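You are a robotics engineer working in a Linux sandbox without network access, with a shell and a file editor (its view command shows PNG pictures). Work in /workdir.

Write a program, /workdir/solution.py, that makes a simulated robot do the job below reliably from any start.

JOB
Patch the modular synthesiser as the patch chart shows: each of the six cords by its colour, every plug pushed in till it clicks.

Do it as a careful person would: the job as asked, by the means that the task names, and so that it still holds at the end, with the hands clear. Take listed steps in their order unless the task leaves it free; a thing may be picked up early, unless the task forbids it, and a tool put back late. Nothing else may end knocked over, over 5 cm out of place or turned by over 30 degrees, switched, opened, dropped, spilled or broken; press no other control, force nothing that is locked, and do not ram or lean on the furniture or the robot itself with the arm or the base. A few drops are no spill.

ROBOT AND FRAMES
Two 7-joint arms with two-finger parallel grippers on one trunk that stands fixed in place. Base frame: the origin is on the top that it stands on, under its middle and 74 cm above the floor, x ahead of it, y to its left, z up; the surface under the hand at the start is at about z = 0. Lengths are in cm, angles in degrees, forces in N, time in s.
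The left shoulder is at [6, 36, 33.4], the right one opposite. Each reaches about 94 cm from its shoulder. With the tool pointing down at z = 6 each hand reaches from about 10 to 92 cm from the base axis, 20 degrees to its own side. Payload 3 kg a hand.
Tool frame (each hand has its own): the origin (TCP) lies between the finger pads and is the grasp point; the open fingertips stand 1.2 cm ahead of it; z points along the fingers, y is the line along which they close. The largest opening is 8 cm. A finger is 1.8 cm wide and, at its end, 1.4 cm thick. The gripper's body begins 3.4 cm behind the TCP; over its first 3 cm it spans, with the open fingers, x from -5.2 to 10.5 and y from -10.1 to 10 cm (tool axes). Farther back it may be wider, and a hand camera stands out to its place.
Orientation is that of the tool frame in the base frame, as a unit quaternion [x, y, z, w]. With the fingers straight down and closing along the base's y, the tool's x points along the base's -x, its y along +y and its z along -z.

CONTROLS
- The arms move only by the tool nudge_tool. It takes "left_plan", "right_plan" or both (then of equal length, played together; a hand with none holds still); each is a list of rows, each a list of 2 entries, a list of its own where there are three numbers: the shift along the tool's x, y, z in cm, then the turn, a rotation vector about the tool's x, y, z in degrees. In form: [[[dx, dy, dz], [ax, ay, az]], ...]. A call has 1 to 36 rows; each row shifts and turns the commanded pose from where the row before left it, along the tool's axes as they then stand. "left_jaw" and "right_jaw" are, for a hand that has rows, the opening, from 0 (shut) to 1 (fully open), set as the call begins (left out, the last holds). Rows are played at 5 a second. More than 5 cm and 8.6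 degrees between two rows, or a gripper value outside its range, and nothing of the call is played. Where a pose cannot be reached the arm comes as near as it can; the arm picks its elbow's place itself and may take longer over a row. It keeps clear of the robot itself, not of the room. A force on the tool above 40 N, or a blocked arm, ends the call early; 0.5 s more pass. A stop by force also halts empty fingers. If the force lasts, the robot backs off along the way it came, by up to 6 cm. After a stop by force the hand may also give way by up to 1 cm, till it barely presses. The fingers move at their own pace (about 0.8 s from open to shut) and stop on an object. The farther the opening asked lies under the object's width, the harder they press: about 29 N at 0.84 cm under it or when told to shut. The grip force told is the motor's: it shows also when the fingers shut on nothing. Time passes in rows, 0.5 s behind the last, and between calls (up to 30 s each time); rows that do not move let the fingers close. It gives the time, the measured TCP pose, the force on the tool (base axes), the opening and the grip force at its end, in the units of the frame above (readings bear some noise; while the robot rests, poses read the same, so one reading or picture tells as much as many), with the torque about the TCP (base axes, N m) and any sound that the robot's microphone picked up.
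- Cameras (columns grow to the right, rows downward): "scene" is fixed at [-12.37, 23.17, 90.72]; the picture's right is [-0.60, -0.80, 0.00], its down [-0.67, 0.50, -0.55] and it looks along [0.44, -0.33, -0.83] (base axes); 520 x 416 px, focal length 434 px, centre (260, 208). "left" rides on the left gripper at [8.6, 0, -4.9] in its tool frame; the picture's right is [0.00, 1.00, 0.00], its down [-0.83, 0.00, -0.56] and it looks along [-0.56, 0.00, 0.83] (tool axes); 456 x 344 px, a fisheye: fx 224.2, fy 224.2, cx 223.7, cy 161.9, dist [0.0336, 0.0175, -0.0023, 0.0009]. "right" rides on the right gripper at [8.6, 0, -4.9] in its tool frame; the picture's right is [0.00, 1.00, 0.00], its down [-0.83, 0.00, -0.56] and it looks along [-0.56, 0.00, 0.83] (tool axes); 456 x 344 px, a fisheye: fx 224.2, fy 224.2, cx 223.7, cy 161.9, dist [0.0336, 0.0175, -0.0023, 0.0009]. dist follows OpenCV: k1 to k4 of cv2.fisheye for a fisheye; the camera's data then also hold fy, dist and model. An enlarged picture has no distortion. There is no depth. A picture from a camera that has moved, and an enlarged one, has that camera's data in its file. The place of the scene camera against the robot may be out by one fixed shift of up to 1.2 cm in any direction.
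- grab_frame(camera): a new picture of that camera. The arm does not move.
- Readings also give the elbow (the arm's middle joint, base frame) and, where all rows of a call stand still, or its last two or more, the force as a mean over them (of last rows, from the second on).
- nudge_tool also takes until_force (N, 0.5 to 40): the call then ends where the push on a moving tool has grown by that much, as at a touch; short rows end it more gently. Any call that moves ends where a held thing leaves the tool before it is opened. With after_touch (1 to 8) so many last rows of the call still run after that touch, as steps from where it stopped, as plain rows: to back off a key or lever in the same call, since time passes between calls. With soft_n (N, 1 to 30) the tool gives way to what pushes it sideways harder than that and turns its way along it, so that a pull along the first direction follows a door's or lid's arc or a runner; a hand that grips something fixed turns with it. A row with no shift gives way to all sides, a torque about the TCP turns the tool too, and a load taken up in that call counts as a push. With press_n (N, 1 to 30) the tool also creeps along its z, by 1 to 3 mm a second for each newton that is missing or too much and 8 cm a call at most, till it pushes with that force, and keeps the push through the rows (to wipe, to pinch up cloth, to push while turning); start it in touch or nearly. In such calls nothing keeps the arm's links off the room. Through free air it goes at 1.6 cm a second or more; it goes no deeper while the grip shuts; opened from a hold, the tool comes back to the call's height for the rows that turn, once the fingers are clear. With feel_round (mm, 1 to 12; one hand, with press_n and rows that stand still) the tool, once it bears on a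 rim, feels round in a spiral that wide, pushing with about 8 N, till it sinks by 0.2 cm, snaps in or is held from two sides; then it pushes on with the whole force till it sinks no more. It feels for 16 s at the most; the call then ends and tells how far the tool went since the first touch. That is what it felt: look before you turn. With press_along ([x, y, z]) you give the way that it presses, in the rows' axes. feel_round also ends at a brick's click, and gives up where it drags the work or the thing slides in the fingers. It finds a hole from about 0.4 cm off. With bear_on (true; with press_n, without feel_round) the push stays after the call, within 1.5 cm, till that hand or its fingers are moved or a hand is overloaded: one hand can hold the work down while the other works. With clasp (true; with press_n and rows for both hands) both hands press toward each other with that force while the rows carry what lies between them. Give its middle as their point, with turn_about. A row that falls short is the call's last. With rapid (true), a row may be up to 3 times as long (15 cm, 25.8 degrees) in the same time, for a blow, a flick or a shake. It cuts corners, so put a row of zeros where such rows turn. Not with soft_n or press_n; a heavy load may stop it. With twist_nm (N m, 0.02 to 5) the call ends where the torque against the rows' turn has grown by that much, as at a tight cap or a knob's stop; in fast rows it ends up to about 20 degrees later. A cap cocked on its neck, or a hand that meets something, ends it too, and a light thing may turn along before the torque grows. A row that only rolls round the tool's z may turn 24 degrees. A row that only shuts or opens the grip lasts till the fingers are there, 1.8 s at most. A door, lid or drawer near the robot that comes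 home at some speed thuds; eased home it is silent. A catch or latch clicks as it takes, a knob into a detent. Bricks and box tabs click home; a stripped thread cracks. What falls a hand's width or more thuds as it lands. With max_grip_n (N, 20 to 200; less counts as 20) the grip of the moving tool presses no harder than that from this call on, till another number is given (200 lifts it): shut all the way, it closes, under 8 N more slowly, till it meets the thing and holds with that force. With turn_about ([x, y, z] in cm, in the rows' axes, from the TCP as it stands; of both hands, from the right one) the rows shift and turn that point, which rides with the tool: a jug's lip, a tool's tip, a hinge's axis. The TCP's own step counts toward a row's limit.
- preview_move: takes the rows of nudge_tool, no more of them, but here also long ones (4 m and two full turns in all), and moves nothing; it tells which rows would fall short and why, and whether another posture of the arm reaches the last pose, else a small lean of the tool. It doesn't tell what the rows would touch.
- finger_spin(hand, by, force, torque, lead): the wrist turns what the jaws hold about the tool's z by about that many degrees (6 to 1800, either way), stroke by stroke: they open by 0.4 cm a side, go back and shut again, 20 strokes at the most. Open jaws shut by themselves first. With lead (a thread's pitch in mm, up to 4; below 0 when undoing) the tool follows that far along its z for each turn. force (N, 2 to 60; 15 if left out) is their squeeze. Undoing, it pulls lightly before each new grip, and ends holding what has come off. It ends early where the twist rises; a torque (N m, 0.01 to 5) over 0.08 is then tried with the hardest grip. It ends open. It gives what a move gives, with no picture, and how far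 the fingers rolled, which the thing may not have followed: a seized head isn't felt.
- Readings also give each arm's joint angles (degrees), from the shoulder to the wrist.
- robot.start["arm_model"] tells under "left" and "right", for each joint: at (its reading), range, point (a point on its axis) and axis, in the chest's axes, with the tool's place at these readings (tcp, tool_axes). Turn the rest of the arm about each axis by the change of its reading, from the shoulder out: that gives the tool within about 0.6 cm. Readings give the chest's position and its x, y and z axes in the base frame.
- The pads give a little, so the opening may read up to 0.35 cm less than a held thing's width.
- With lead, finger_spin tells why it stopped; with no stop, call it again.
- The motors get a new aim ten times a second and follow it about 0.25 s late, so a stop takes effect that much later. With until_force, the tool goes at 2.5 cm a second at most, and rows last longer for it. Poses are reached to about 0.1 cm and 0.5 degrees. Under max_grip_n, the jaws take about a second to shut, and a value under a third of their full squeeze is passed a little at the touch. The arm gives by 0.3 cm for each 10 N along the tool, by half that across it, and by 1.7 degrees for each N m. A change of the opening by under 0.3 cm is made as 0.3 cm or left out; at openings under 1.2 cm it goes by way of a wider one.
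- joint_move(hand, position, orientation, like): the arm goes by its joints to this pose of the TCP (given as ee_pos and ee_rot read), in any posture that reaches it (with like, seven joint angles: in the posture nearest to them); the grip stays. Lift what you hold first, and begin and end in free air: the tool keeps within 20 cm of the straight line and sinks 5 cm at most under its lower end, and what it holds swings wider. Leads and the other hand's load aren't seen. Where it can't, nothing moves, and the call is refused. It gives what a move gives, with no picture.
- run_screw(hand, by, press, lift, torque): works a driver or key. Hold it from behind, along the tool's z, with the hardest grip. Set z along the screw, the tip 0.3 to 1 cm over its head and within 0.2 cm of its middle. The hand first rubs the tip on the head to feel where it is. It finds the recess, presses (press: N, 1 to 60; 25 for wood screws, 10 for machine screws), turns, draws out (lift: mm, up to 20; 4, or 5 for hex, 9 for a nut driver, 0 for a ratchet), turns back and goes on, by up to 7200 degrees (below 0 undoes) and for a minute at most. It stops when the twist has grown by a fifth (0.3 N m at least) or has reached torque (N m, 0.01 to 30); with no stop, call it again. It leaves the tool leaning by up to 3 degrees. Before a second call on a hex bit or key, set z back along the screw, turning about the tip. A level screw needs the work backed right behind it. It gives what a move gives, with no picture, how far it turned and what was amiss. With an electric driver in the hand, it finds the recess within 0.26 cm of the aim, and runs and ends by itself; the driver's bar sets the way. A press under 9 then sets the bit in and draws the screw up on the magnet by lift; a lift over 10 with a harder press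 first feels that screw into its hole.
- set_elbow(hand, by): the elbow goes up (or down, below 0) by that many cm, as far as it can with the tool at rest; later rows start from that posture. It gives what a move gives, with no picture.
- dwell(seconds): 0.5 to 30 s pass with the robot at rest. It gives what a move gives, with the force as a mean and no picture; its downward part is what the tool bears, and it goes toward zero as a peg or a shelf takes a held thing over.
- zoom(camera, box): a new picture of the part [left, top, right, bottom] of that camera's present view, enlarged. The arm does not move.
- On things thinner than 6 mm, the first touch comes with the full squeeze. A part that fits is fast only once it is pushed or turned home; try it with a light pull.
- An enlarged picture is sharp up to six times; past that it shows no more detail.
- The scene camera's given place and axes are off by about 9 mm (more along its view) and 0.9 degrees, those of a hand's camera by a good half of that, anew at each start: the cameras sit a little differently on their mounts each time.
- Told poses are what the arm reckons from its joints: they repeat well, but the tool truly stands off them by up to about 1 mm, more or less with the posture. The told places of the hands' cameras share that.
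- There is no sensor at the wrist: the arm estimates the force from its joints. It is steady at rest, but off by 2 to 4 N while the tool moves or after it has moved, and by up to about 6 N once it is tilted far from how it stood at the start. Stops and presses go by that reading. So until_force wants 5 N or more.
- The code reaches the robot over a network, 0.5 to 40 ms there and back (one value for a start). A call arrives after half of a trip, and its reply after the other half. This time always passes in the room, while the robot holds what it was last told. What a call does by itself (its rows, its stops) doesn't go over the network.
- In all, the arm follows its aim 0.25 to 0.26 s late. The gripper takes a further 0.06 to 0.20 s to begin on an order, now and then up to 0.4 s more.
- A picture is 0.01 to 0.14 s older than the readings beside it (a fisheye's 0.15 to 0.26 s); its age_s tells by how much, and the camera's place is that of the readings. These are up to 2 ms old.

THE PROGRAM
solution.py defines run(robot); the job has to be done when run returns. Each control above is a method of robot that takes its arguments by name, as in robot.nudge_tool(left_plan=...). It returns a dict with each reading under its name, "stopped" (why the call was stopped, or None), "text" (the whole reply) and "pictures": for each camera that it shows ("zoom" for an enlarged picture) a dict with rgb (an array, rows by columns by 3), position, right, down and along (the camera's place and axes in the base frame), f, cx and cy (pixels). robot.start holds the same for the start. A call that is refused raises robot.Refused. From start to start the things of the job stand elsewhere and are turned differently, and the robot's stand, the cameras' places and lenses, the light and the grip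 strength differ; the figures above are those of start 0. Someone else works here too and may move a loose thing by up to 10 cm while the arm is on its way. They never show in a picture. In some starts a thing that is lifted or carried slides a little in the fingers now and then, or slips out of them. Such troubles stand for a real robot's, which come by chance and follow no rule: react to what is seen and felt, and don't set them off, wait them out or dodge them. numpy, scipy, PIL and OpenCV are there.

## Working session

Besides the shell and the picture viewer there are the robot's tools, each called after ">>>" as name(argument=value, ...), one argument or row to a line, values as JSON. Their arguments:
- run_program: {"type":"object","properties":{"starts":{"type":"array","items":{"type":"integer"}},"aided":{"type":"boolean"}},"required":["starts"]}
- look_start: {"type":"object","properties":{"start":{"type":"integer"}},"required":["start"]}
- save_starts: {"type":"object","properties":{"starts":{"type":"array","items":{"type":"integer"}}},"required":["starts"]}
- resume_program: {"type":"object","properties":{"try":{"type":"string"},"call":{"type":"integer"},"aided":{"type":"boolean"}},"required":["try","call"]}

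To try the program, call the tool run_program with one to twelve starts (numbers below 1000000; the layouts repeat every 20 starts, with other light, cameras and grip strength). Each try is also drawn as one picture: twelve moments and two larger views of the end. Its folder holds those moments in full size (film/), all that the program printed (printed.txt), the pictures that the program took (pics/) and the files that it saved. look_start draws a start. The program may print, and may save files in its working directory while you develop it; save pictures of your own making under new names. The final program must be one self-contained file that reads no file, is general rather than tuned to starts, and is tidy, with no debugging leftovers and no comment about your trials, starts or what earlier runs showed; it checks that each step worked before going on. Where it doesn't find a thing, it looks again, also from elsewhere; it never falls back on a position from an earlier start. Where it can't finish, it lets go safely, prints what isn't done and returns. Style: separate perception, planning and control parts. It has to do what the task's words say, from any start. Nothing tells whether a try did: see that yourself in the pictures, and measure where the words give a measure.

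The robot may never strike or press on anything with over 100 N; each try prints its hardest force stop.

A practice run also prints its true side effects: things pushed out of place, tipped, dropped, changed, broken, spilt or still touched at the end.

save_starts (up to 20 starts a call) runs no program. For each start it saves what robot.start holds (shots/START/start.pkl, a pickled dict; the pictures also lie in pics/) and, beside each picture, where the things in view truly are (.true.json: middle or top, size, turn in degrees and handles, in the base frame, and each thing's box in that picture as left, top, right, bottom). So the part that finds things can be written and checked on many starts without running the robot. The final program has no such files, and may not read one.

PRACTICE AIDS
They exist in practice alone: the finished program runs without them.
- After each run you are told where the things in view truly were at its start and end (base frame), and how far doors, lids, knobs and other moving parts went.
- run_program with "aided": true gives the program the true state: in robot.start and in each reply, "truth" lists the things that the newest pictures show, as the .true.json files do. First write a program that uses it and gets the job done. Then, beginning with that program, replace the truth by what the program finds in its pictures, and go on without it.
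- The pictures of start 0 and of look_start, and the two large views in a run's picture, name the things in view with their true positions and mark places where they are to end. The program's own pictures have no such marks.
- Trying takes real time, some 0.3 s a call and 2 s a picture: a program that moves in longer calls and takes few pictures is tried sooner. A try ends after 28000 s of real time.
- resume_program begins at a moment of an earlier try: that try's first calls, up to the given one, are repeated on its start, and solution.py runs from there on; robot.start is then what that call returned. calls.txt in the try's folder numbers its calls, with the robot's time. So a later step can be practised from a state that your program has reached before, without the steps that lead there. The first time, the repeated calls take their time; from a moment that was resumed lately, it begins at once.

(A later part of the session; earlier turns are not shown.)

```bash
cd /workdir; wc -l dev/src/*.py; ls runs | tail -30
```

```text
   151 dev/src/10_base.py
   465 dev/src/20_see.py
   586 dev/src/30_plan.py
   147 dev/src/40_ctrl.py
   671 dev/src/50_task.py
  2020 total
018_start22
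018_start25
018_start27
019_start20
019_start22
019_start25
019_start27
020_start22
021_start25
022_start25
023_start42
023_start43
023_start44
023_start45
023_start46
023_start50
023_start51
023_start54
024_start60
024_start61
024_start62
024_start63
024_start64
024_start66
024_start67
024_start68
024_start69
024_start71
024_start74
024_start78
```

```bash
cd /workdir; cat dev/src/50_task.py
```

```text
def in_tool(view, tool):
    """A view with its camera given in a tool's frame."""
    return view.placed(inverse(tool) @ view.pose)


def squared_up(grip):
    """A plug's pose in the tool frame once the flat pads have closed on it."""
    return frame(origin(grip) * [1, 0, 1], grip[:3, 2] * [1, 0, 1], np.cross((0, 1, 0), grip[:3, 2]))


class Job:
    """Leads the robot through the job and keeps what is known of it."""

    def __init__(self, robot):
        self.rig, self.motion = Rig(robot), Motion(robot.start)
        self.world, self.planner, self.troubles = self.motion.world, None, (Mishap, robot.Refused)
        self.panels, self.patch = {}, {}
        self.seated, self.hints, self.held = {}, {}, None
        self.seen, self.failures = dict.fromkeys(CORD_COLOURS, UNSEEN), {colour: [] for colour in CORD_COLOURS}

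    # ---------------------------------------------------------------------------- getting about

    def follow(self, hand, joints, pose=None, rule=None):
        """Takes an arm to a posture by a free way; False if none is found."""
        rig = self.rig
        ways = (self.motion.route(hand, rig.joints(hand), joints, rig.width(hand), rig.joints(OTHER[hand]), rule) for _ in range(3))
        way = next(filter(None, ways), None)
        if way is None:
            log('   NOWAY', hand, rig.joints(hand).tolist(), joints.round(1).tolist(), rig.joints(OTHER[hand]).tolist())  #DBG
            return False
        poses = self.motion.arms[hand].forward(np.array(way))[0]
        if pose is not None:
            poses[-1] = pose
        for pose, joints in zip(poses, way):
            self.swing(hand, pose, joints)
        return True

    def travel(self, hand, joints, pose=None, rule=None):
        """The same, but it has to arrive; the other arm makes room if need be, unless it holds something."""
        other_is_free = not self.held or self.held[0] == hand
        if not (self.follow(hand, joints, pose, rule)
                or other_is_free and self.follow(OTHER[hand], PARKED) and self.follow(hand, joints, pose, rule)):
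            raise Mishap(f"no free way for the {hand} arm")

    def swing(self, hand, pose, joints, halvings=3):
        """A joint move; one that the robot refuses is halved, and its last bit is made on a straight line."""
        rig = self.rig
        if rig.swing(hand, pose, joints):
            return
        if not halvings:
            self.motion.shunned[hand].append(joints)
            return rig.move(hand, pose, step=2.0)
        middle = (rig.joints(hand) + joints) / 2
        self.swing(hand, self.motion.arms[hand].forward(middle[None])[0][0], middle, halvings - 1)
        self.swing(hand, pose, joints, halvings - 1)

    def lift(self, hand, *targets):
        """Leads a hand gently up through targets; where a cord catches it, slips out sideways and goes on from there."""
        rig = self.rig
        if not rig.go(hand, *targets, step=1.0, until_force=TUG):
            return
        for x, y in ((0, 0), (-7, 0), (0, 8), (0, -16), (7, 8)):
            here = rig.pose(hand)
            log('   TUG', hand, origin(here), rig.force(hand), x, y)  #DBG
            aside = lifted(here @ shift(x, y), here[2, 3] - 2)
            if (x or y) and aside[2, 3] > LOOP_HEIGHT and self.motion.fits(aside, PICK_OPENING):
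                rig.go(hand, shift(z=-2) @ here, aside, step=1.0, until_force=TUG)
            if not rig.go(hand, lifted(rig.pose(hand), targets[-1][2, 3]), targets[-1], step=1.0, until_force=TUG):
                return
        raise Mishap(f"a cord holds the {hand} hand back")

    def rise(self, hand, height=OUT_OF_LOOPS):
        if self.rig.pose(hand)[2, 3] < height - 1:
            self.lift(hand, lifted(self.rig.pose(hand), height))

    def enter(self, chain, rule=None):
        self.travel(chain.hand, chain.joints[0], chain.poses[0], rule)

    def park(self, hand):
        if np.abs(self.rig.joints(hand) - PARKED).max() > 12:
            self.travel(hand, PARKED)

    def viewpoint(self, hand, target, distance, direction=UP, spread=15):
        rig = self.rig
        return self.motion.viewpoint(hand, rig.mount(hand), np.asarray(target, float), distance, direction, spread,
                                     rig.joints(hand), rig.joints(OTHER[hand]))

    def watch(self, target, distance, direction=UP, spread=15):
        """Brings whichever camera can do it best to look at a target, and returns its hand."""
        for _ in range(2):
            chain = min((self.viewpoint(hand, target, distance, direction, spread) for hand in HANDS),
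                        key=lambda chain: chain.cost)
            if chain.cost < 6:
                break
            for hand in HANDS:
                self.park(hand)
        if np.isinf(chain.cost):
            raise Mishap("no camera can get there")
        self.enter(chain)
        return chain.hand

    # ---------------------------------------------------------------------------- the survey

    def survey(self):
        """Finds the synthesiser, the chart and the cords, and calibrates both cameras on the jacks."""
        rig, world = self.rig, self.world
        for hand in HANDS:
            rig.move(hand, lifted(rig.pose(hand), max(HANGING, rig.pose(hand)[2, 3])), step=4.5, opening=8)
        extents = [self.motion.arms[hand].spheres(rig.joints(hand)[None], 8) for hand in HANDS]
        left, right = (max(FENCE_LEAST, (abs(centres[0, :, 1]) + radii)[BELOW_ELBOW].max() + 1) for centres, radii in extents)
        world.fence(left, -right)
        world.put("unseen things", shift(40), (25, 90, 14))
        world.put("unseen chart", shift(68), (22, 90, 31))
        panel, chart = self.find_furniture()
        middle = origin(panel)[1]
        world.drop("unseen")
        world.fence(max(FENCE_LEAST, middle + FENCE_ASIDE), min(-FENCE_LEAST, middle - FENCE_ASIDE))
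        world.put("synth case", panel @ shift(z=-PANEL_HEIGHT / 2), CASE_HALF + (PANEL_HEIGHT / 2 + 0.3,))
        world.put("synth knobs", panel @ shift(KNOB_ROW), (1.3, MODULE_MIDDLES[0] + 1.3, 1.9))
        self.put_chart(chart)
        for side in (1, -1):
            world.put(f"unseen corner {side}", panel @ shift(44, side * 61), (25, 25, 7))
        self.planner = Planner(self.motion, panel)
        for hand, side in zip(HANDS, (1, -1)):
            for x in (-16, 6):
                self.spot(hand, carry(panel, (x, side * 30, -PANEL_HEIGHT)), 17)
        for hand in HANDS:
            self.park(OTHER[hand])
            self.calibrate(hand)
        self.planner.panel = self.panels["left"]
        self.read(chart)

    def find_furniture(self):
        rig, views, panel, chart = self.rig, [], None, None
        for x, y in ((28, 30), (34, 14), (24, 40)):
            for hand, side in zip(HANDS, (1, -1)):
                chain = self.viewpoint(hand, (x, side * y, 0), 52)
                if np.isfinite(chain.cost):
                    self.enter(chain)
            for hand in HANDS:
                views.append(rig.look(hand, tag='survey'))
                rig.casts[hand] = colour_cast(views[-1], plane(np.eye(4), np.arange(10, 55), np.arange(-45, 45)))
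            panel, chart = find_panel(views), find_chart(views)
            if panel is not None and chart is not None:
                return panel, chart
        raise Mishap("the synthesiser or its chart is not to be seen")

    def put_chart(self, chart):
        self.world.put("chart", chart @ shift(CHART_HEIGHT / 2, 0, -3), (CHART_HEIGHT / 2, CHART_HALF_WIDTH, 3), 1.5)

    def calibrate(self, hand):
        """Looks at the jacks with the hand rolled and shifted, to learn how its camera really sits."""
        rig, panel = self.rig, self.planner.panel
        for _ in range(3):
            y, yaw, side = self.motion.rng.uniform([-12, -180, -1], [12, 180, 1], (150, 3)).T
            base, aside = (panel @ shift(-2, y + sign * 6.5 * np.sign(side), 11) @ turn("z", yaw) @ DOWNWARD for sign in (1, -1))
            poses = [base @ turn("z", roll) for roll in (-75, 0, 75)] + [aside @ turn("z", 20)]
            chain = self.motion.best(hand, poses, abs(y + 6.5 * np.sign(side)) / 12, 8, rig.joints(hand))
            if np.isinf(chain.cost):
                continue
            self.enter(chain)
            views = []
            for pose in chain.poses:
                if views:
                    rig.move(hand, pose)
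                views.append(rig.look(hand, origin(lifted(pose, PANEL_HEIGHT)), 12, tag='cal'))
            found = calibrate(views, panel)
            if found:
                rig.corrections[hand], self.panels[hand] = found
                return
        raise Mishap(f"the {hand} camera could not be calibrated")

    def read(self, chart):
        """Reads from the chart which jacks each cord joins."""
        for distance, aside in ((42, 0), (36, 0.35), (46, -0.35), (34, 0)):
            target = carry(chart, (17, 0, 0))
            hand = self.watch(target, distance, chart[:3, 2] + 0.3 * UP + aside * chart[:3, 1])
            view = self.rig.look(hand, target, 24, tag='chart')
            found = find_chart([view])
            if found is not None:
                chart = refine_chart(view, found)[0]
                self.patch = read_chart(view, chart) or {}
                if self.patch:
                    log('patch', self.patch)  #DBG
                    return self.put_chart(chart)
        raise Mishap("the chart could not be read")

    # ---------------------------------------------------------------------------- finding plugs

    def table_points(self, middle, radius):
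        """A raster of places round a point where a plug could lie."""
        span = np.arange(-radius, radius, 0.2)
        points = plane(shift(middle[0], middle[1], BARREL_RADIUS), span, span).reshape(-1, 3)
        return points[self.world.distance(points, ("table", "fence", "unseen")) > 0.5]

    def spot(self, hand, middle, radius):
        """Notes the plugs and cords that a hand's camera sees lying round a point."""
        view, points = self.rig.look(hand, middle, radius, tag='spot'), self.table_points(middle, 1.2 * radius)

        def merged(found, known, apart):
            found = found[self.motion.in_sight(view.eye, origin(found), {})]
            kept = (length(origin(known) - middle) > 0.7 * radius) & (nearest(origin(known), origin(found)) > apart)
            return np.concatenate([found, known[kept]])

        for colour, known in self.seen.items():
            self.seen[colour] = Seen(*map(merged, look_for_cord(view, colour, points), known, (2.5, 1.5, 1.5, 1.5)))
        log('  known', {c: ([(origin(p)[:2].round(1).tolist(), round(float(heading(p[:3, 2])))) for p in s.plugs], len(s.pieces), len(s.marks), len(s.blobs)) for c, s in self.seen.items()})  #DBG

    def forget(self, colour, place):
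        """Drops what was seen of a cord, but for a place at which to look for it."""
        self.seen[colour], self.hints[colour] = UNSEEN, place * [1, 1, 0]

    def locate(self, colour):
        """Looks for a cord's plugs where it was last; failing that, along the cord or all over the table."""
        seen, zones = self.seen[colour], list(carry(self.planner.panel, [(x, y, -PANEL_HEIGHT) for x, y in SEARCH_ZONES]))
        places = [origin(poses).mean(0) for poses in (seen.plugs[:len(self.open_jacks(colour))], seen.pieces) if len(poses)]
        self.forget(colour, np.mean(places, 0) if places else self.hints.get(colour, zones[0]))
        zones = sorted(zones + [self.hints[colour]], key=lambda zone: length(zone - self.hints[colour]))
        followed = 0
        while zones and not len(self.seen[colour].plugs) and followed < 2:
            places = origin(self.seen[colour].pieces)
            if len(places):
                zone = places[length(places - places.mean(0)).argmax()] if followed else places.mean(0)
                followed += 1
            else:
                zone = zones.pop(0)
            try:
                self.spot(self.watch(zone, 40), zone, 17)
            except Mishap as mishap:
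                self.report("Looking for the cord", mishap)

    def open_jacks(self, colour):
        return [jack for jack in self.patch.get(colour, (None, None)) if jack not in self.seated]

    def scene(self, colour):
        """What the planner has to know for one cord."""
        def gathered(part, colours):
            return origin(np.concatenate([getattr(self.seen[name], part) for name in colours] + [UNSEEN.marks]))

        jacks, seen, others = self.open_jacks(colour), self.seen[colour], set(CORD_COLOURS) - {colour}
        anchor = next((self.planner.anchor(jack) for jack in self.patch[colour] if jack in self.seated), None)
        return Scene(seen._replace(plugs=seen.plugs[:len(jacks)]), jacks, anchor, self.seated, gathered("marks", others),
                     gathered("marks", others & set(self.seated.values())), gathered("blobs", CORD_COLOURS),
                     self.failures[colour], {hand: self.rig.joints(hand) for hand in HANDS})

    # ---------------------------------------------------------------------------- picking up and laying down

    def sight(self, colour, hand, thing, is_cord):
        """A close view of a plug or piece of cord, and where it lies by that view."""
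        middle = carry(thing, (0, 0, 0 if is_cord else -BARREL_LENGTH / 2))
        view, points = self.rig.look(hand, middle, 5.5, tag='pick'), self.table_points(middle, 4)
        if is_cord:
            pieces = find_cord(view, tint(view, colour), points - (BARREL_RADIUS - CORD_RADIUS) * UP)
            found = [piece @ turn("x", way) for piece in pieces for way in (0, 180)]
        else:
            found = find_plugs(view, tint(view, colour), points)
        found = [pose for pose in found if length(origin(pose) - origin(thing)) < 2.5 and pose[:3, 2] @ thing[:3, 2] > 0.88]
        if not found:
            raise Mishap("it does not lie where it did")
        found = min(found, key=lambda pose: length(origin(pose) - origin(thing)))
        return view, frame(origin(found), found[:3, 2], UP)

    def approach(self, colour, hand, grasp):
        """Looks at a thing sidelong and from close above; returns its pose, and the tool's for grasping it."""
        self.rig.note = dict(colour=colour, drop=grasp.drop, thing=grasp.thing)  #DBG
        first, thing = self.sight(colour, hand, grasp.thing, grasp.drop)
        self.rig.move(hand, thing @ grasp.hold @ shift(z=-3.5), opening=PICK_OPENING)
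        second, thing = self.sight(colour, hand, thing, grasp.drop)
        if grasp.drop:
            return thing, thing @ grasp.hold
        plug, share = fit_plug([first, second], colour, thing, (0.25, 0.35, 0.4, 6, 8))
        plug = plug if share > LEAST_SHARE else thing
        along = (0, 0, min(carry(grasp.hold, (0, 0, 0.8))[2], -0.4))
        level = frame(carry(plug, along), plug[:3, 2] * [1, 1, 0], UP) @ at(np.negative(along))
        tool = lifted(level, BARREL_RADIUS) @ grasp.hold
        rise = level[2, 3] - BARREL_RADIUS
< truncated lines 279-367 >
...older=taker, grip=grip)  #DBG
        views = []
        for pose in (take @ turn("z", -ROLL), take @ turn("z", ROLL)):
            rig.move(taker, pose)
            views.append(in_tool(rig.look(giver, carry(pose @ grip, (0, 0, -1)), 3, tag='held'), rig.pose(taker)))
        views.append(in_tool(rig.look(taker, carry(pose @ grip, (0, 0, -1)), 3, tag='held'), rig.pose(taker)))
        self.check_hold(taker)
        grip = self.measure(colour, taker, views, grip, (0, 1))
        log('  held', origin(grip), rotation_vector(grip))  #DBG
        rig.move(taker, take)
        self.park(giver)
        return grip

    # ---------------------------------------------------------------------------- at the jack

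    def aim(self, hand, jack, facing):
        """For a hand that hovers over a jack: the pose of a plug at home in it, with its x axis facing the given way."""
        panel = self.panels[hand]
        view = self.rig.look(hand, carry(panel, JACKS[jack]) + 1.5 * UP, 5.5, tag='aim')
        panel, shows = refine_panel(view, panel, jack, self.seated)
        log('  aim', jack, shows)  #DBG
        self.last_view = view  #DBG
        return frame(carry(panel, JACKS[jack]), -UP, facing)

    def insert(self, colour, hand, jack, grip, facing):
        """Puts the held plug into the jack and pushes it home; where it doesn't click, clears the way and tries again."""
        rig = self.rig
        seat = frame(carry(self.panels[hand], JACKS[jack]), -UP, facing) @ inverse(grip)
        rig.move(hand, shift(z=6) @ seat, step=2.5)
        rig.move(hand, shift(z=AIM_HEIGHT) @ seat, step=1.2, until_force=15)
        self.check_hold(hand)
        rig.note = dict(colour=colour, holder=hand, grip=grip, jack=jack, seated=dict(self.seated))  #DBG
        plug = self.aim(hand, jack, facing)
        self.measure(colour, hand, [in_tool(self.last_view, rig.pose(hand))], grip)  #DBG
        for reach in (0, 1.0, 1.6):
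            if reach:
                self.sweep(hand, plug @ TAKE, reach)
            home = self.push_home(hand, plug, grip)
            log('  RESULT', colour, jack, hand, home, rig.state['time_s'])  #DBG
            if home:
                self.seat(jack, colour)
                self.rise(hand)
                return self.park(hand)
            self.draw_out(hand, shift(z=2 * CORD_RADIUS) @ plug @ TAKE)
            self.check_hold(hand)
            grip = inverse(TAKE)
        raise Mishap("the plug does not click")

    def seat(self, jack, colour):
        self.seated[jack] = colour
        self.world.put(f"plug {jack}", at(self.planner.mouth(jack) + 1.9 * UP), (0, 0, 1.6), BARREL_RADIUS)

    def unseat(self, jack):
        del self.seated[jack]
        self.world.drop(f"plug {jack}")

    def push_home(self, hand, plug, grip):
        """Brings the held plug into its jack, pushes and lets go; tells whether it clicked."""
        rig, seat, clicks = self.rig, plug @ inverse(grip), self.rig.clicks
        self.find_hole(hand, seat, grip[:3, 2])
        if rig.clicks == clicks:
            self.push(hand, seat, grip[:3, 2], (14, 19, 24))
        if rig.clicks == clicks:
            self.depth(hand, seat)
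        self.let_go(hand, LOOSE_OPENING)
        if rig.clicks == clicks:
            self.push_by_shoulder(hand, plug)
        return rig.clicks > clicks

    def depth(self, hand, seat):
        """How far the pin is in its jack, as long as the plug stands upright in it."""
        offset = origin(self.rig.pose(hand)) - origin(seat)
        log('  peck', offset[2].round(2), offset[:2], self.rig.force(hand))  #DBG
        if length(offset[:2]) > 0.55 and offset[2] < PIN_LENGTH - 0.3:
            raise Mishap("the plug keels over")
        return PIN_LENGTH - offset[2]

    def find_hole(self, hand, seat, way):
        """Lowers the pin gently into the jack; where it meets the rim, feels round for the hole."""
        rig = self.rig
        for x, feel in ((0, 3), (0.3, 5), (-0.3, 5)):
            rig.go(hand, shift(z=PIN_LENGTH + 0.6) @ seat @ shift(x), step=0.5)
            rig.go(hand, shift(z=PIN_LENGTH - 0.8) @ seat @ shift(x), step=0.15, until_force=9)
            if self.depth(hand, seat) < 0.35:
                rig.press(hand, 11, way, feel)
            if self.depth(hand, seat) > 0.35:
                return
            self.check_hold(hand)
        raise Mishap("the pin does not find the hole")

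    def push(self, hand, seat, way, forces):
        """Pushes harder and harder, at last feeling round, till the plug clicks or the fingers slide on past it."""
        rig, clicks = self.rig, self.rig.clicks
        for force, feel in [(force, None) for force in forces] + [(forces[-1], 2)]:
            rig.press(hand, force, way, feel)
            if rig.clicks > clicks or rig.pose(hand)[2, 3] < seat[2, 3] - 0.25:
                break
        log('  push', rig.clicks > clicks, rig.force(hand), origin(rig.pose(hand)) - origin(seat))  #DBG
        rig.press(hand, 4, way)

    def push_by_shoulder(self, hand, plug):
        """Pushes a plug by its sleeve, where the fingertips can't slide past the barrel; False if no plug stands there."""
        rig, seat = self.rig, plug @ shift(z=-BARREL_LENGTH - FINGERTIP)
        rig.move(hand, shift(z=0.8) @ seat, step=1.0, until_force=15)
        width = rig.grip(hand, 0)
        if GRIPPED_SLEEVE[0] < width < GRIPPED_SLEEVE[1]:
            self.push(hand, seat, UP, (14, 20, 25, 29))
        rig.grip(hand, LOOSE_OPENING)
        return width > GRIPPED_SLEEVE[0]

    def draw_out(self, hand, tool):
        """Takes a plug that stands in a jack by its barrel and pulls it out, if the fingers find one."""
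        rig = self.rig
        rig.move(hand, tool, step=0.7, until_force=15)
        if rig.grip(hand, 0) > GRIPPED_SLEEVE[1]:
            rig.go(hand, shift(z=AIM_HEIGHT) @ tool, step=0.4)
            self.check_hold(hand)
            self.held = (hand, Grasp(None, SLANTING, None))

    def sweep(self, hand, seat, reach):
        """Strokes outward from a jack with the held plug's pin, to push away a cord that lies under the barrel."""
        low = shift(z=PIN_LENGTH + 0.1) @ seat
        for angle in np.arange(0, 360, 60):
            self.rig.go(hand, low, at(carry(turn("z", angle), (reach, 0, 0))) @ low, step=0.4, until_force=8)
        self.rig.go(hand, shift(z=0.5) @ low, step=0.4)

    def reach_plug(self, jack, cord_way):
        """Brings an open hand over a plug that should be in its jack; returns the hand and the plug's pose."""
        chain = min((self.planner.insertion(hand, jack, cord_way, self.seated) for hand in HANDS), key=lambda chain: chain.cost)
        if np.isinf(chain.cost):
            raise Mishap(f"no hand can reach {jack}")
        self.park(OTHER[chain.hand])
        self.enter(chain)
        self.rig.move(chain.hand, shift(z=4.5) @ chain.poses[-1], opening=PICK_OPENING)
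        return chain.hand, self.aim(chain.hand, jack, chain.poses[-1][:3, 0])

    def unplug(self, colour):
        """Pulls out the one plug of a cord whose other end is out of reach, and lays it down."""
        jack = next(jack for jack in self.patch[colour] if jack in self.seated)
        log('UNPLUG', colour, jack)  #DBG
        self.failures[colour].append(self.hints[colour])
        self.forget(colour, self.hints[colour])
        hand, plug = self.reach_plug(jack, unit((self.hints[colour] - self.planner.mouth(jack)) * [1, 1, 0]))
        self.draw_out(hand, plug @ TAKE)
        self.unseat(jack)
        self.recover(colour)

    # ---------------------------------------------------------------------------- when a step fails

    def report(self, what, mishap):
        log('MISHAP', what, mishap, self.rig.state['time_s'])  #DBG
        if 1: return  #DBG
        print(f"{what}: {mishap}.")

    def back_off(self, hand):
        """Opens a hand that carries nothing, and draws it back from whatever it is close to."""
        rig = self.rig
        rig.grip(hand, max(rig.width(hand), PICK_OPENING))
        place = origin(rig.pose(hand))
        if self.world.distance(place) < 6 or length(place - origin(rig.pose(OTHER[hand]))) < 9:
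            rig.go(hand, rig.pose(hand) @ shift(z=-7), step=1.5, until_force=15)
        if place[2] < OVER_PLUGS + 1 and rig.pose(hand)[2, 2] < -0.5:
            self.rise(hand)

    def put_down(self, colour):
        """Lifts what a hand holds clear and lays it out on the table."""
        rig, (hand, grasp), scene = self.rig, self.held, self.scene(colour)
        if not grasp.drop and abs(rig.width(hand) - GRIPPED_BARREL) > 0.16:
            grasp = Grasp(None, shift(x=2) @ GIVE, None)
        self.park(OTHER[hand])
        self.rise(hand, HANGING if scene.anchor is None else OVER_PLUGS + 4)
        staging = self.planner.staging(hand, grasp, rig.joints(hand), scene, EASY)
        if np.isinf(staging.cost):
            raise Mishap("there is no place to lay the cord")
        self.lay(colour, staging, scene.anchor)

    def abandon(self, colour):
        """Lets go of a cord where the hand is, as low as it gets."""
        rig, hand = self.rig, self.held[0]
        if rig.width(hand) > EMPTY:
            rig.go(hand, lifted(rig.pose(hand), 3), step=1.0, until_force=TUG)
        self.forget(colour, origin(rig.pose(hand)))
        self.let_go(hand)

    def recover(self, colour):
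        """Leaves both hands empty and clear, with the cord on the table if a hand still has it."""
        for attempt in range(4):
            try:
                if self.held and (attempt > 1 or self.rig.width(self.held[0]) <= EMPTY):
                    self.abandon(colour)
                for hand in HANDS:
                    if not self.held or self.held[0] != hand:
                        self.back_off(hand)
                return self.held and self.put_down(colour)
            except self.troubles as mishap:
                self.report("Getting clear", mishap)

    # ---------------------------------------------------------------------------- the job

    def advance(self, colour, idle):
        """One step with a cord: plugs in one end, or else gets it to lie where that can be done.

        The more steps have been idle, the more awkward a step may be before an easier way round is sought.
        """
        rig = self.rig
        self.locate(colour)
        scene = self.scene(colour)
        for limit in (EASY + 1.5 * idle, UTMOST, UTMOST) if scene.anchor is None or idle < 5 else ():
            plan = self.planner.transfer(scene, min(limit, UTMOST))
            if plan is not None:
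                log('PLAN', colour, round(plan.cost, 1), plan.pick.hand, plan.jack, rig.state['time_s'], '' if plan.landing is None else (origin(plan.landing), heading(plan.landing[:3, 2]).round()))  #DBG
                grip = self.hand_over(colour, plan, self.pick(colour, plan.grasp, plan.pick), scene.anchor)
                taker = plan.take.hand
                self.enter(plan.insertion, leash_to_jack(origin(rig.pose(taker)), scene.anchor, plan.landing))
                return self.insert(colour, taker, plan.jack, grip, plan.insertion.poses[-1][:3, 0])
            plan = self.planner.restaging(scene, min(limit + 2, UTMOST))
            if plan is not None:
                log('RESTAGE', colour, rig.state['time_s'])  #DBG
                self.pick(colour, *plan[:2])
                return self.lay(colour, plan[2], scene.anchor)
        if scene.anchor is None:
            raise Mishap("no hand can take it")
        self.unplug(colour)

    def connect(self, colour, steps):
        """Works on a cord till both its plugs are in, for so many steps at most."""
        idle = 0
        for _ in range(steps):
            left = self.open_jacks(colour)
            if not left:
                return
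            try:
                self.advance(colour, idle)
            except self.troubles as mishap:
                self.report(f"The {colour} cord", mishap)
                self.recover(colour)
            idle = idle + 1 if self.open_jacks(colour) == left else 0

    def doubtful(self):
        """The jacks in which the cameras don't plainly see the plug that should be there."""
        panel, covers, holes = self.planner.panel, dict.fromkeys(self.seated, 0.0), set()
        for y, side in ((10, 0.3), (10, -0.4), (-10, 0.4), (-10, -0.3)):
            target = carry(panel, (-3, y, 1.5))
            hand = self.watch(target, 30, panel[:3, :3] @ (-0.7, side, 1), 20)
            self.rig.note = dict(seated=dict(self.seated), panel=self.panels[hand])  #DBG
            view = self.rig.look(hand, target, 12, tag='check')
            for jack, colour in self.seated.items():
                cover, hole = inspect_jack(view, self.panels[hand], jack, colour)
                covers[jack] = max(covers[jack], cover)
                holes |= {jack} if hole else set()
        log('CHECK', {j: round(float(c), 2) for j, c in covers.items()}, holes)  #DBG
        return [jack for jack, cover in covers.items() if cover < 0.35 or jack in holes]

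    def inspect(self):
        """Looks over the patch; feels for each doubtful plug, presses it home if it is there and notes it if not."""
        try:
            for jack in self.doubtful():
                hand, plug = self.reach_plug(jack, self.planner.panel[:3, 0])
                if not self.push_by_shoulder(hand, plug):
                    self.forget(self.seated[jack], self.planner.mouth(jack))
                    self.unseat(jack)
                self.rise(hand)
        except self.troubles as mishap:
            self.report("Checking the patch", mishap)
            self.recover(None)

    def withdraw(self):
        for hand in HANDS:
            try:
                self.park(hand)
            except self.troubles as mishap:
                self.report("Parking", mishap)

    def order(self):
        """The cords from the back row to the front, so that no loop falls over an open jack."""
        def key(colour):
            places = np.array([JACKS[jack] for jack in self.patch[colour]])
            return -places[:, 0].sum(), np.ptp(places[:, 1])
        return sorted(self.patch, key=key)

    def undone(self):
        return [colour for colour in CORD_COLOURS if self.open_jacks(colour)]


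GRIPPED_BARREL, GRIPPED_SLEEVE, EMPTY, PAD_MIDDLE = 1.08, (0.42, 0.85), 0.03, 1.85
TUG, LEAST_SHARE = 11.0, 0.45
SEARCH_ZONES = ((-16, 30), (6, 32), (-16, -30), (6, -32), (-20, 0), (-5, 48), (-5, -48), (14, 0))


def run(robot):
    job = Job(robot)
    t0 = time.time()  #DBG
    try:
        job.survey()
    except job.troubles as mishap:
        job.report("Surveying the table", mishap)
    for steps in (9, 12, 12) if job.patch else ():
        for colour in job.order():
            job.connect(colour, steps)
            log('real', time.time() - t0)  #DBG
        job.inspect()
        if not job.undone():
            break
    job.withdraw()
    print("Not patched: " + ", ".join(job.undone()) if job.undone() else "All six cords are patched.")
```

```bash
cd /workdir; sed -n 268,372p dev/src/50_task.py; cat dev/src/40_ctrl.py
```

```text
        first, thing = self.sight(colour, hand, grasp.thing, grasp.drop)
        self.rig.move(hand, thing @ grasp.hold @ shift(z=-3.5), opening=PICK_OPENING)
        second, thing = self.sight(colour, hand, thing, grasp.drop)
        if grasp.drop:
            return thing, thing @ grasp.hold
        plug, share = fit_plug([first, second], colour, thing, (0.25, 0.35, 0.4, 6, 8))
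        plug = plug if share > LEAST_SHARE else thing
        along = (0, 0, min(carry(grasp.hold, (0, 0, 0.8))[2], -0.4))
        level = frame(carry(plug, along), plug[:3, 2] * [1, 1, 0], UP) @ at(np.negative(along))
        tool = lifted(level, BARREL_RADIUS) @ grasp.hold
        rise = level[2, 3] - BARREL_RADIUS
        rise = max(rise * (rise > 0.2), 0.2 * cord_under_fingers(second, tool))
        log('  pick', colour, hand, origin(plug), 'pitch', np.degrees(np.arcsin(plug[2, 2])).round(1), 'rise', round(rise, 2), 'share', round(share, 2), 'vs planned', origin(plug) - origin(grasp.thing), true_plug(self.rig, colour, plug))  #DBG
        return plug, shift(z=rise) @ tool

    def pick(self, colour, grasp, chain):
        """Picks up a lying plug or cord; returns its pose in the tool frame."""
        rig, hand = self.rig, chain.hand
        self.forget(colour, origin(grasp.thing))
        self.failures[colour].append(origin(grasp.thing @ grasp.hold))
        self.park(OTHER[hand])
        self.enter(chain)
        rig.move(hand, chain.poses[1])
        thing, tool = self.approach(colour, hand, grasp)
        rig.move(hand, tool @ shift(z=-1.8))
        rig.go(hand, tool, step=0.4, until_force=12)
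        if length(origin(rig.pose(hand)) - origin(tool)) > 0.25:
            raise Mishap("something is in the way of the fingers")
        width = rig.grip(hand, 0)
        if not (width < 0.7 if grasp.drop else abs(width - GRIPPED_BARREL) < 0.14):
            raise Mishap("the fingers closed on something else")
        self.held, grip = (hand, grasp), squared_up(inverse(rig.pose(hand)) @ thing)
        self.lift(hand, tool @ shift(z=-2), *chain.poses[3:])
        self.failures[colour].pop()
        return grip

    def lower(self, chain, end):
        """Lets a hanging cord come to rest, then lays it down along a chain."""
        self.rig.call("dwell", seconds=3)
        self.rig.move(chain.hand, *chain.poses[1:end], step=1.5)

    def lay(self, colour, staging, anchor):
        """Lays the held cord out where its plug can be taken."""
        rig, (hand, grasp), down = self.rig, self.held, staging.poses[-1]
        self.enter(staging, leash(origin(rig.pose(hand)), anchor))
        self.forget(colour, origin(staging.poses[0] if grasp.drop else down))
        self.lower(staging, -1)
        rig.go(hand, shift(z=0.15) @ down, step=0.6, until_force=12)
        self.let_go(hand)
        self.rise(hand)

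    def let_go(self, hand, opening=PICK_OPENING):
        self.rig.grip(hand, opening)
        self.held = None

    def check_hold(self, hand):
        if abs(self.rig.width(hand) - GRIPPED_BARREL) > 0.16:
            raise Mishap(f"the {hand} hand has lost the barrel")

    # ---------------------------------------------------------------------------- from hand to hand

    def measure(self, colour, hand, views, grip, foreign=()):
        """The held plug's pose in the tool frame by views given in that frame, or as it was if they don't show it."""
        found, share = fit_plug(views, colour, grip, (0.2, 0.03, 0.35, 0.7, 7), self.rig.width(hand), foreign)
        log('  measured', colour, hand, 'change', origin(inverse(grip) @ found), rotation_vector(inverse(grip) @ found), round(share, 2), true_grip(self.rig, colour, hand, found))  #DBG
        return found if share > LEAST_SHARE else grip

    def hand_over(self, colour, plan, grip, anchor):
        """Passes the plug to the other hand; returns its pose in that hand's frame."""
        rig, giver, taker = self.rig, plan.offer.hand, plan.take.hand
        self.enter(plan.offer, leash(origin(rig.pose(giver)), anchor))
        if plan.landing is not None:
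            self.forget(colour, origin(plan.landing))
            self.lower(plan.offer, -1)
        self.check_hold(giver)
        rig.grip(taker, TAKE_OPENING)
        self.enter(plan.take)
        tool = rig.pose(giver)
        middle = carry(tool @ grip, (0, 0, -1))
        rig.note = dict(colour=colour, holder=giver, grip=grip)  #DBG
        views = [in_tool(rig.look(taker, middle, 3, tag='offer'), tool)]
        rig.move(taker, plan.take.poses[1])
        views += [in_tool(rig.look(hand, middle, 3, tag='offer'), tool) for hand in (taker, giver)]
        self.check_hold(giver)
        grip = self.measure(colour, giver, views, grip, (0, 1))
        slide, pitch = origin(plan.grasp.hold @ grip)[2], rotation_vector(GIVE @ grip)[1]
        log('  offered', origin(GIVE @ grip), round(pitch, 1))  #DBG
        if abs(slide) > 0.65 or not -34 < pitch < 24:
            raise Mishap("the plug sits badly in the fingers")
        aim = grip @ shift(z=-PAD_MIDDLE) @ turn("y", np.clip(pitch, -10, 14) - pitch) @ shift(z=PAD_MIDDLE - slide)
        line_up, take = (tool @ aim @ plan.grasp.hold @ inverse(plan.offer.poses[-2]) @ pose for pose in plan.take.poses[2:4])
        rig.move(taker, between(*plan.take.poses[:2], 0.5), line_up, step=1.5)
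        rig.move(taker, take, step=0.7, until_force=14)
        rig.grip(taker, 0)
        self.check_hold(taker)
        grip = squared_up(inverse(rig.pose(taker)) @ tool @ grip)
        self.let_go(giver, 3)
        self.held = (taker, Grasp(None, SLANTING, None))
        rig.move(giver, plan.offer.poses[-1], step=1.5)
        rig.note = dict(colour=colour, holder=taker, grip=grip)  #DBG
        views = []
        for pose in (take @ turn("z", -ROLL), take @ turn("z", ROLL)):
            rig.move(taker, pose)
            views.append(in_tool(rig.look(giver, carry(pose @ grip, (0, 0, -1)), 3, tag='held'), rig.pose(taker)))
        views.append(in_tool(rig.look(taker, carry(pose @ grip, (0, 0, -1)), 3, tag='held'), rig.pose(taker)))


# ======================================================================================
# Control
# ======================================================================================

STILL = [[0, 0, 0], [0, 0, 0]]


class Rig:
    """The robot's arms, grippers and cameras, with its newest readings."""

    def __init__(self, robot):
        self.robot, self.state = robot, robot.start
        self.lenses, self.mounts = {}, {}
        for hand in HANDS:
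            self.lenses[hand] = robot.start["pictures"].get(hand) or robot.grab_frame(camera=hand)["pictures"][hand]
            self.mounts[hand] = inverse(self.pose(hand)) @ told_pose(self.lenses[hand])
        self.corrections = {hand: np.eye(4) for hand in HANDS}
        self.casts = {camera: np.zeros(2) for camera in HANDS + ("scene",)}
        self.aims = {hand: self.pose(hand) for hand in HANDS}
        self.settled, self.clicks = False, 0
        self.shots = 0  #DBG

    def pose(self, hand):
        pose = at(self.state[f"{hand}_ee_pos"])
        pose[:3, :3] = Rotation.from_quat(self.state[f"{hand}_ee_rot"]).as_matrix()
        return pose

    def joints(self, hand):
        return np.array(self.state[f"{hand}_joint angles"])

    def width(self, hand):
        return self.state[f"{hand}_width"]

    def force(self, hand):
        return np.array(self.state[f"{hand}_force"])

    def mount(self, hand):
        return self.mounts[hand] @ self.corrections[hand]

    def call(self, control, **arguments):
        self.state = getattr(self.robot, control)(**arguments)
        self.settled = control == "dwell"
        self.clicks += any(sound in self.state["text"].partition("heard:")[2] for sound in ("snap", "click"))
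        extra = [l for l in self.state['text'].split('\n') if not l.startswith(('left_', 'right_', 'chest', 'time_s', 'left joints', 'right joints', 'left ', 'right '))]  #DBG
        for h in HANDS:  #DBG
            if h + '_plan' in arguments or arguments.get('hand') == h: log(f"   t={self.state['time_s']} {control} {h} p {origin(self.pose(h))} F {self.force(h)} w {self.width(h)} q {self.joints(h).round().astype(int)}", self.state['stopped'] or '', extra or '')  #DBG
        return self.state

    def play(self, hand, rows, opening=None, **options):
        """Plays rows; returns why they stopped early, if they did."""
        if opening is not None:
            options[f"{hand}_jaw"] = float(np.clip(opening / 8, 0, 1))
        for first in range(0, len(rows), 36):
            if self.call("nudge_tool", **{f"{hand}_plan": rows[first:first + 36]}, **options)["stopped"]:
                break
        return self.state["stopped"]

    def go(self, hand, *targets, step=3.0, loaded=False, **options):
        """Leads the tool through targets on straight lines; returns why it stopped early, if it did.

        A `loaded` arm gives, so then the way starts from where the tool was last sent, not from where it stands.
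        """
        rows, here = [], self.aims[hand] if loaded else self.pose(hand)
        for target in targets:
            change = inverse(here) @ target
            way, twist = origin(change), rotation_vector(change)
            count = int(max(1, np.ceil(length(way) / step), np.ceil(length(twist) / 7.5)))
            rows += [[carry(spin(-twist * k / count), way / count).tolist(), (twist / count).tolist()] for k in range(count)]
            here = target
        stopped = self.play(hand, rows, **options)
        self.aims[hand] = self.pose(hand) if stopped else here
        return stopped

    def move(self, hand, *targets, **options):
        """A straight move through free air that has to arrive."""
        for _ in range(2):
            stopped = self.go(hand, *targets, **options)
            miss = inverse(self.pose(hand)) @ targets[-1]
            if not stopped and length(origin(miss)) < 0.4 and length(rotation_vector(miss)) < 2.5:
                return
            if stopped or length(origin(miss)) > 2.5:
                break
            log('   MISS', origin(miss), rotation_vector(miss))  #DBG
            targets, options["loaded"] = targets[-1:], False
        raise Mishap(f"the {hand} hand fell short ({stopped or 'out of reach'})")

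    def swing(self, hand, pose, joints):
        """A move by the joints to a pose, in about the given posture; False if the robot refuses it."""
        quaternion = Rotation.from_matrix(pose[:3, :3]).as_quat()
        try:
            self.call("joint_move", hand=hand, position=origin(pose).tolist(), orientation=quaternion.tolist(),
                      like=joints.tolist())
        except self.robot.Refused as refusal:  #DBG
            log('   REFUSED', hand, origin(pose), pose[:3, 2], joints.round(1).tolist(), 'from', self.joints(hand).tolist(), 'other', self.joints(OTHER[hand]).tolist(), refusal); return False  #DBG
        except self.robot.Refused:
            return False
        if np.abs(self.joints(hand) - joints).max() > 8: log('   POSTURE wanted', joints.round().astype(int))  #DBG
        if self.state["stopped"] or length(origin(self.pose(hand)) - origin(pose)) > 1.5:
            raise Mishap(f"the {hand} arm was stopped ({self.state['stopped']})")
        return True

    def grip(self, hand, opening):
        """Sets the jaws and returns the opening they come to."""
        self.play(hand, [STILL] * 3, opening)
        return self.width(hand)

    def press(self, hand, force, way, feel=None):
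        """Pushes one way (tool frame), either feeling round by so many mm or giving way sideways."""
        manner = dict(feel_round=feel) if feel else dict(soft_n=2)
        self.play(hand, [STILL] * 7, press_n=force, press_along=way.tolist(), **manner)

    def settle(self):
        if not self.settled:
            self.call("dwell", seconds=0.5)

    def look(self, camera, target=None, radius=None, tag=''):
        """A picture, for a hand's camera enlarged round a target if one is given."""
        self.settle()
        if target is None:
            reply = self.robot.grab_frame(camera=camera)
            picture = reply["pictures"][camera]
        else:
            lens = View(self.lenses[camera]).placed(self.pose(camera) @ self.mount(camera))
            size = np.array(lens.rgb.shape[1::-1])
            half = np.clip(lens.focal[0] * np.arctan2(radius, length(target - lens.eye)), 30, size[1] / 2)
            middle = np.clip(lens.project(target), half, size - half)
            reply = self.robot.zoom(camera=camera, box=[int(round(v)) for v in np.r_[middle - half, middle + half]])
            picture = reply["pictures"]["zoom"]
        view = View(picture, cast=self.casts[camera])
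        if camera in HANDS:
            view = view.placed(view.pose @ self.corrections[camera])
        self.shots += 1  #DBG
        name = f'v{self.shots:03d}_{tag}_{camera}'  #DBG
        log('   shot', name)  #DBG
        pickle.dump(dict(picture=dict(picture), pose=view.pose, tools={h: self.pose(h) for h in HANDS}, joints={h: self.joints(h) for h in HANDS}, widths={h: self.width(h) for h in HANDS}, truth=reply.get('truth'), target=target, mounts=self.mounts, cast=view.cast, note=getattr(self, 'note', None)), open(name + '.pkl', 'wb'))  #DBG
        self.truth = reply.get('truth')  #DBG
        return view
def true_thing(rig, colour, near):  #DBG
    T = (rig.truth['things'] if isinstance(rig.truth, dict) else rig.truth) or []  #DBG
    return min((x for x in T if x['name'] == colour + ' patch plug'), key=lambda x: length(np.array(x['centre']) - near), default=None)  #DBG
def true_plug(rig, colour, plug):  #DBG
    c = carry(plug, (0, 0, -1.2)); t = true_thing(rig, colour, c)  #DBG
    return '' if t is None else f"ERR {-carry(inverse(plug @ shift(z=-1.2)), t['centre'])} tilt {round(float(np.degrees(np.arccos(abs(plug[2, 2]))) - t['tilt']), 1)}"  #DBG
def true_grip(rig, colour, hand, grip):  #DBG
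    return true_plug(rig, colour, rig.pose(hand) @ grip)  #DBG
```

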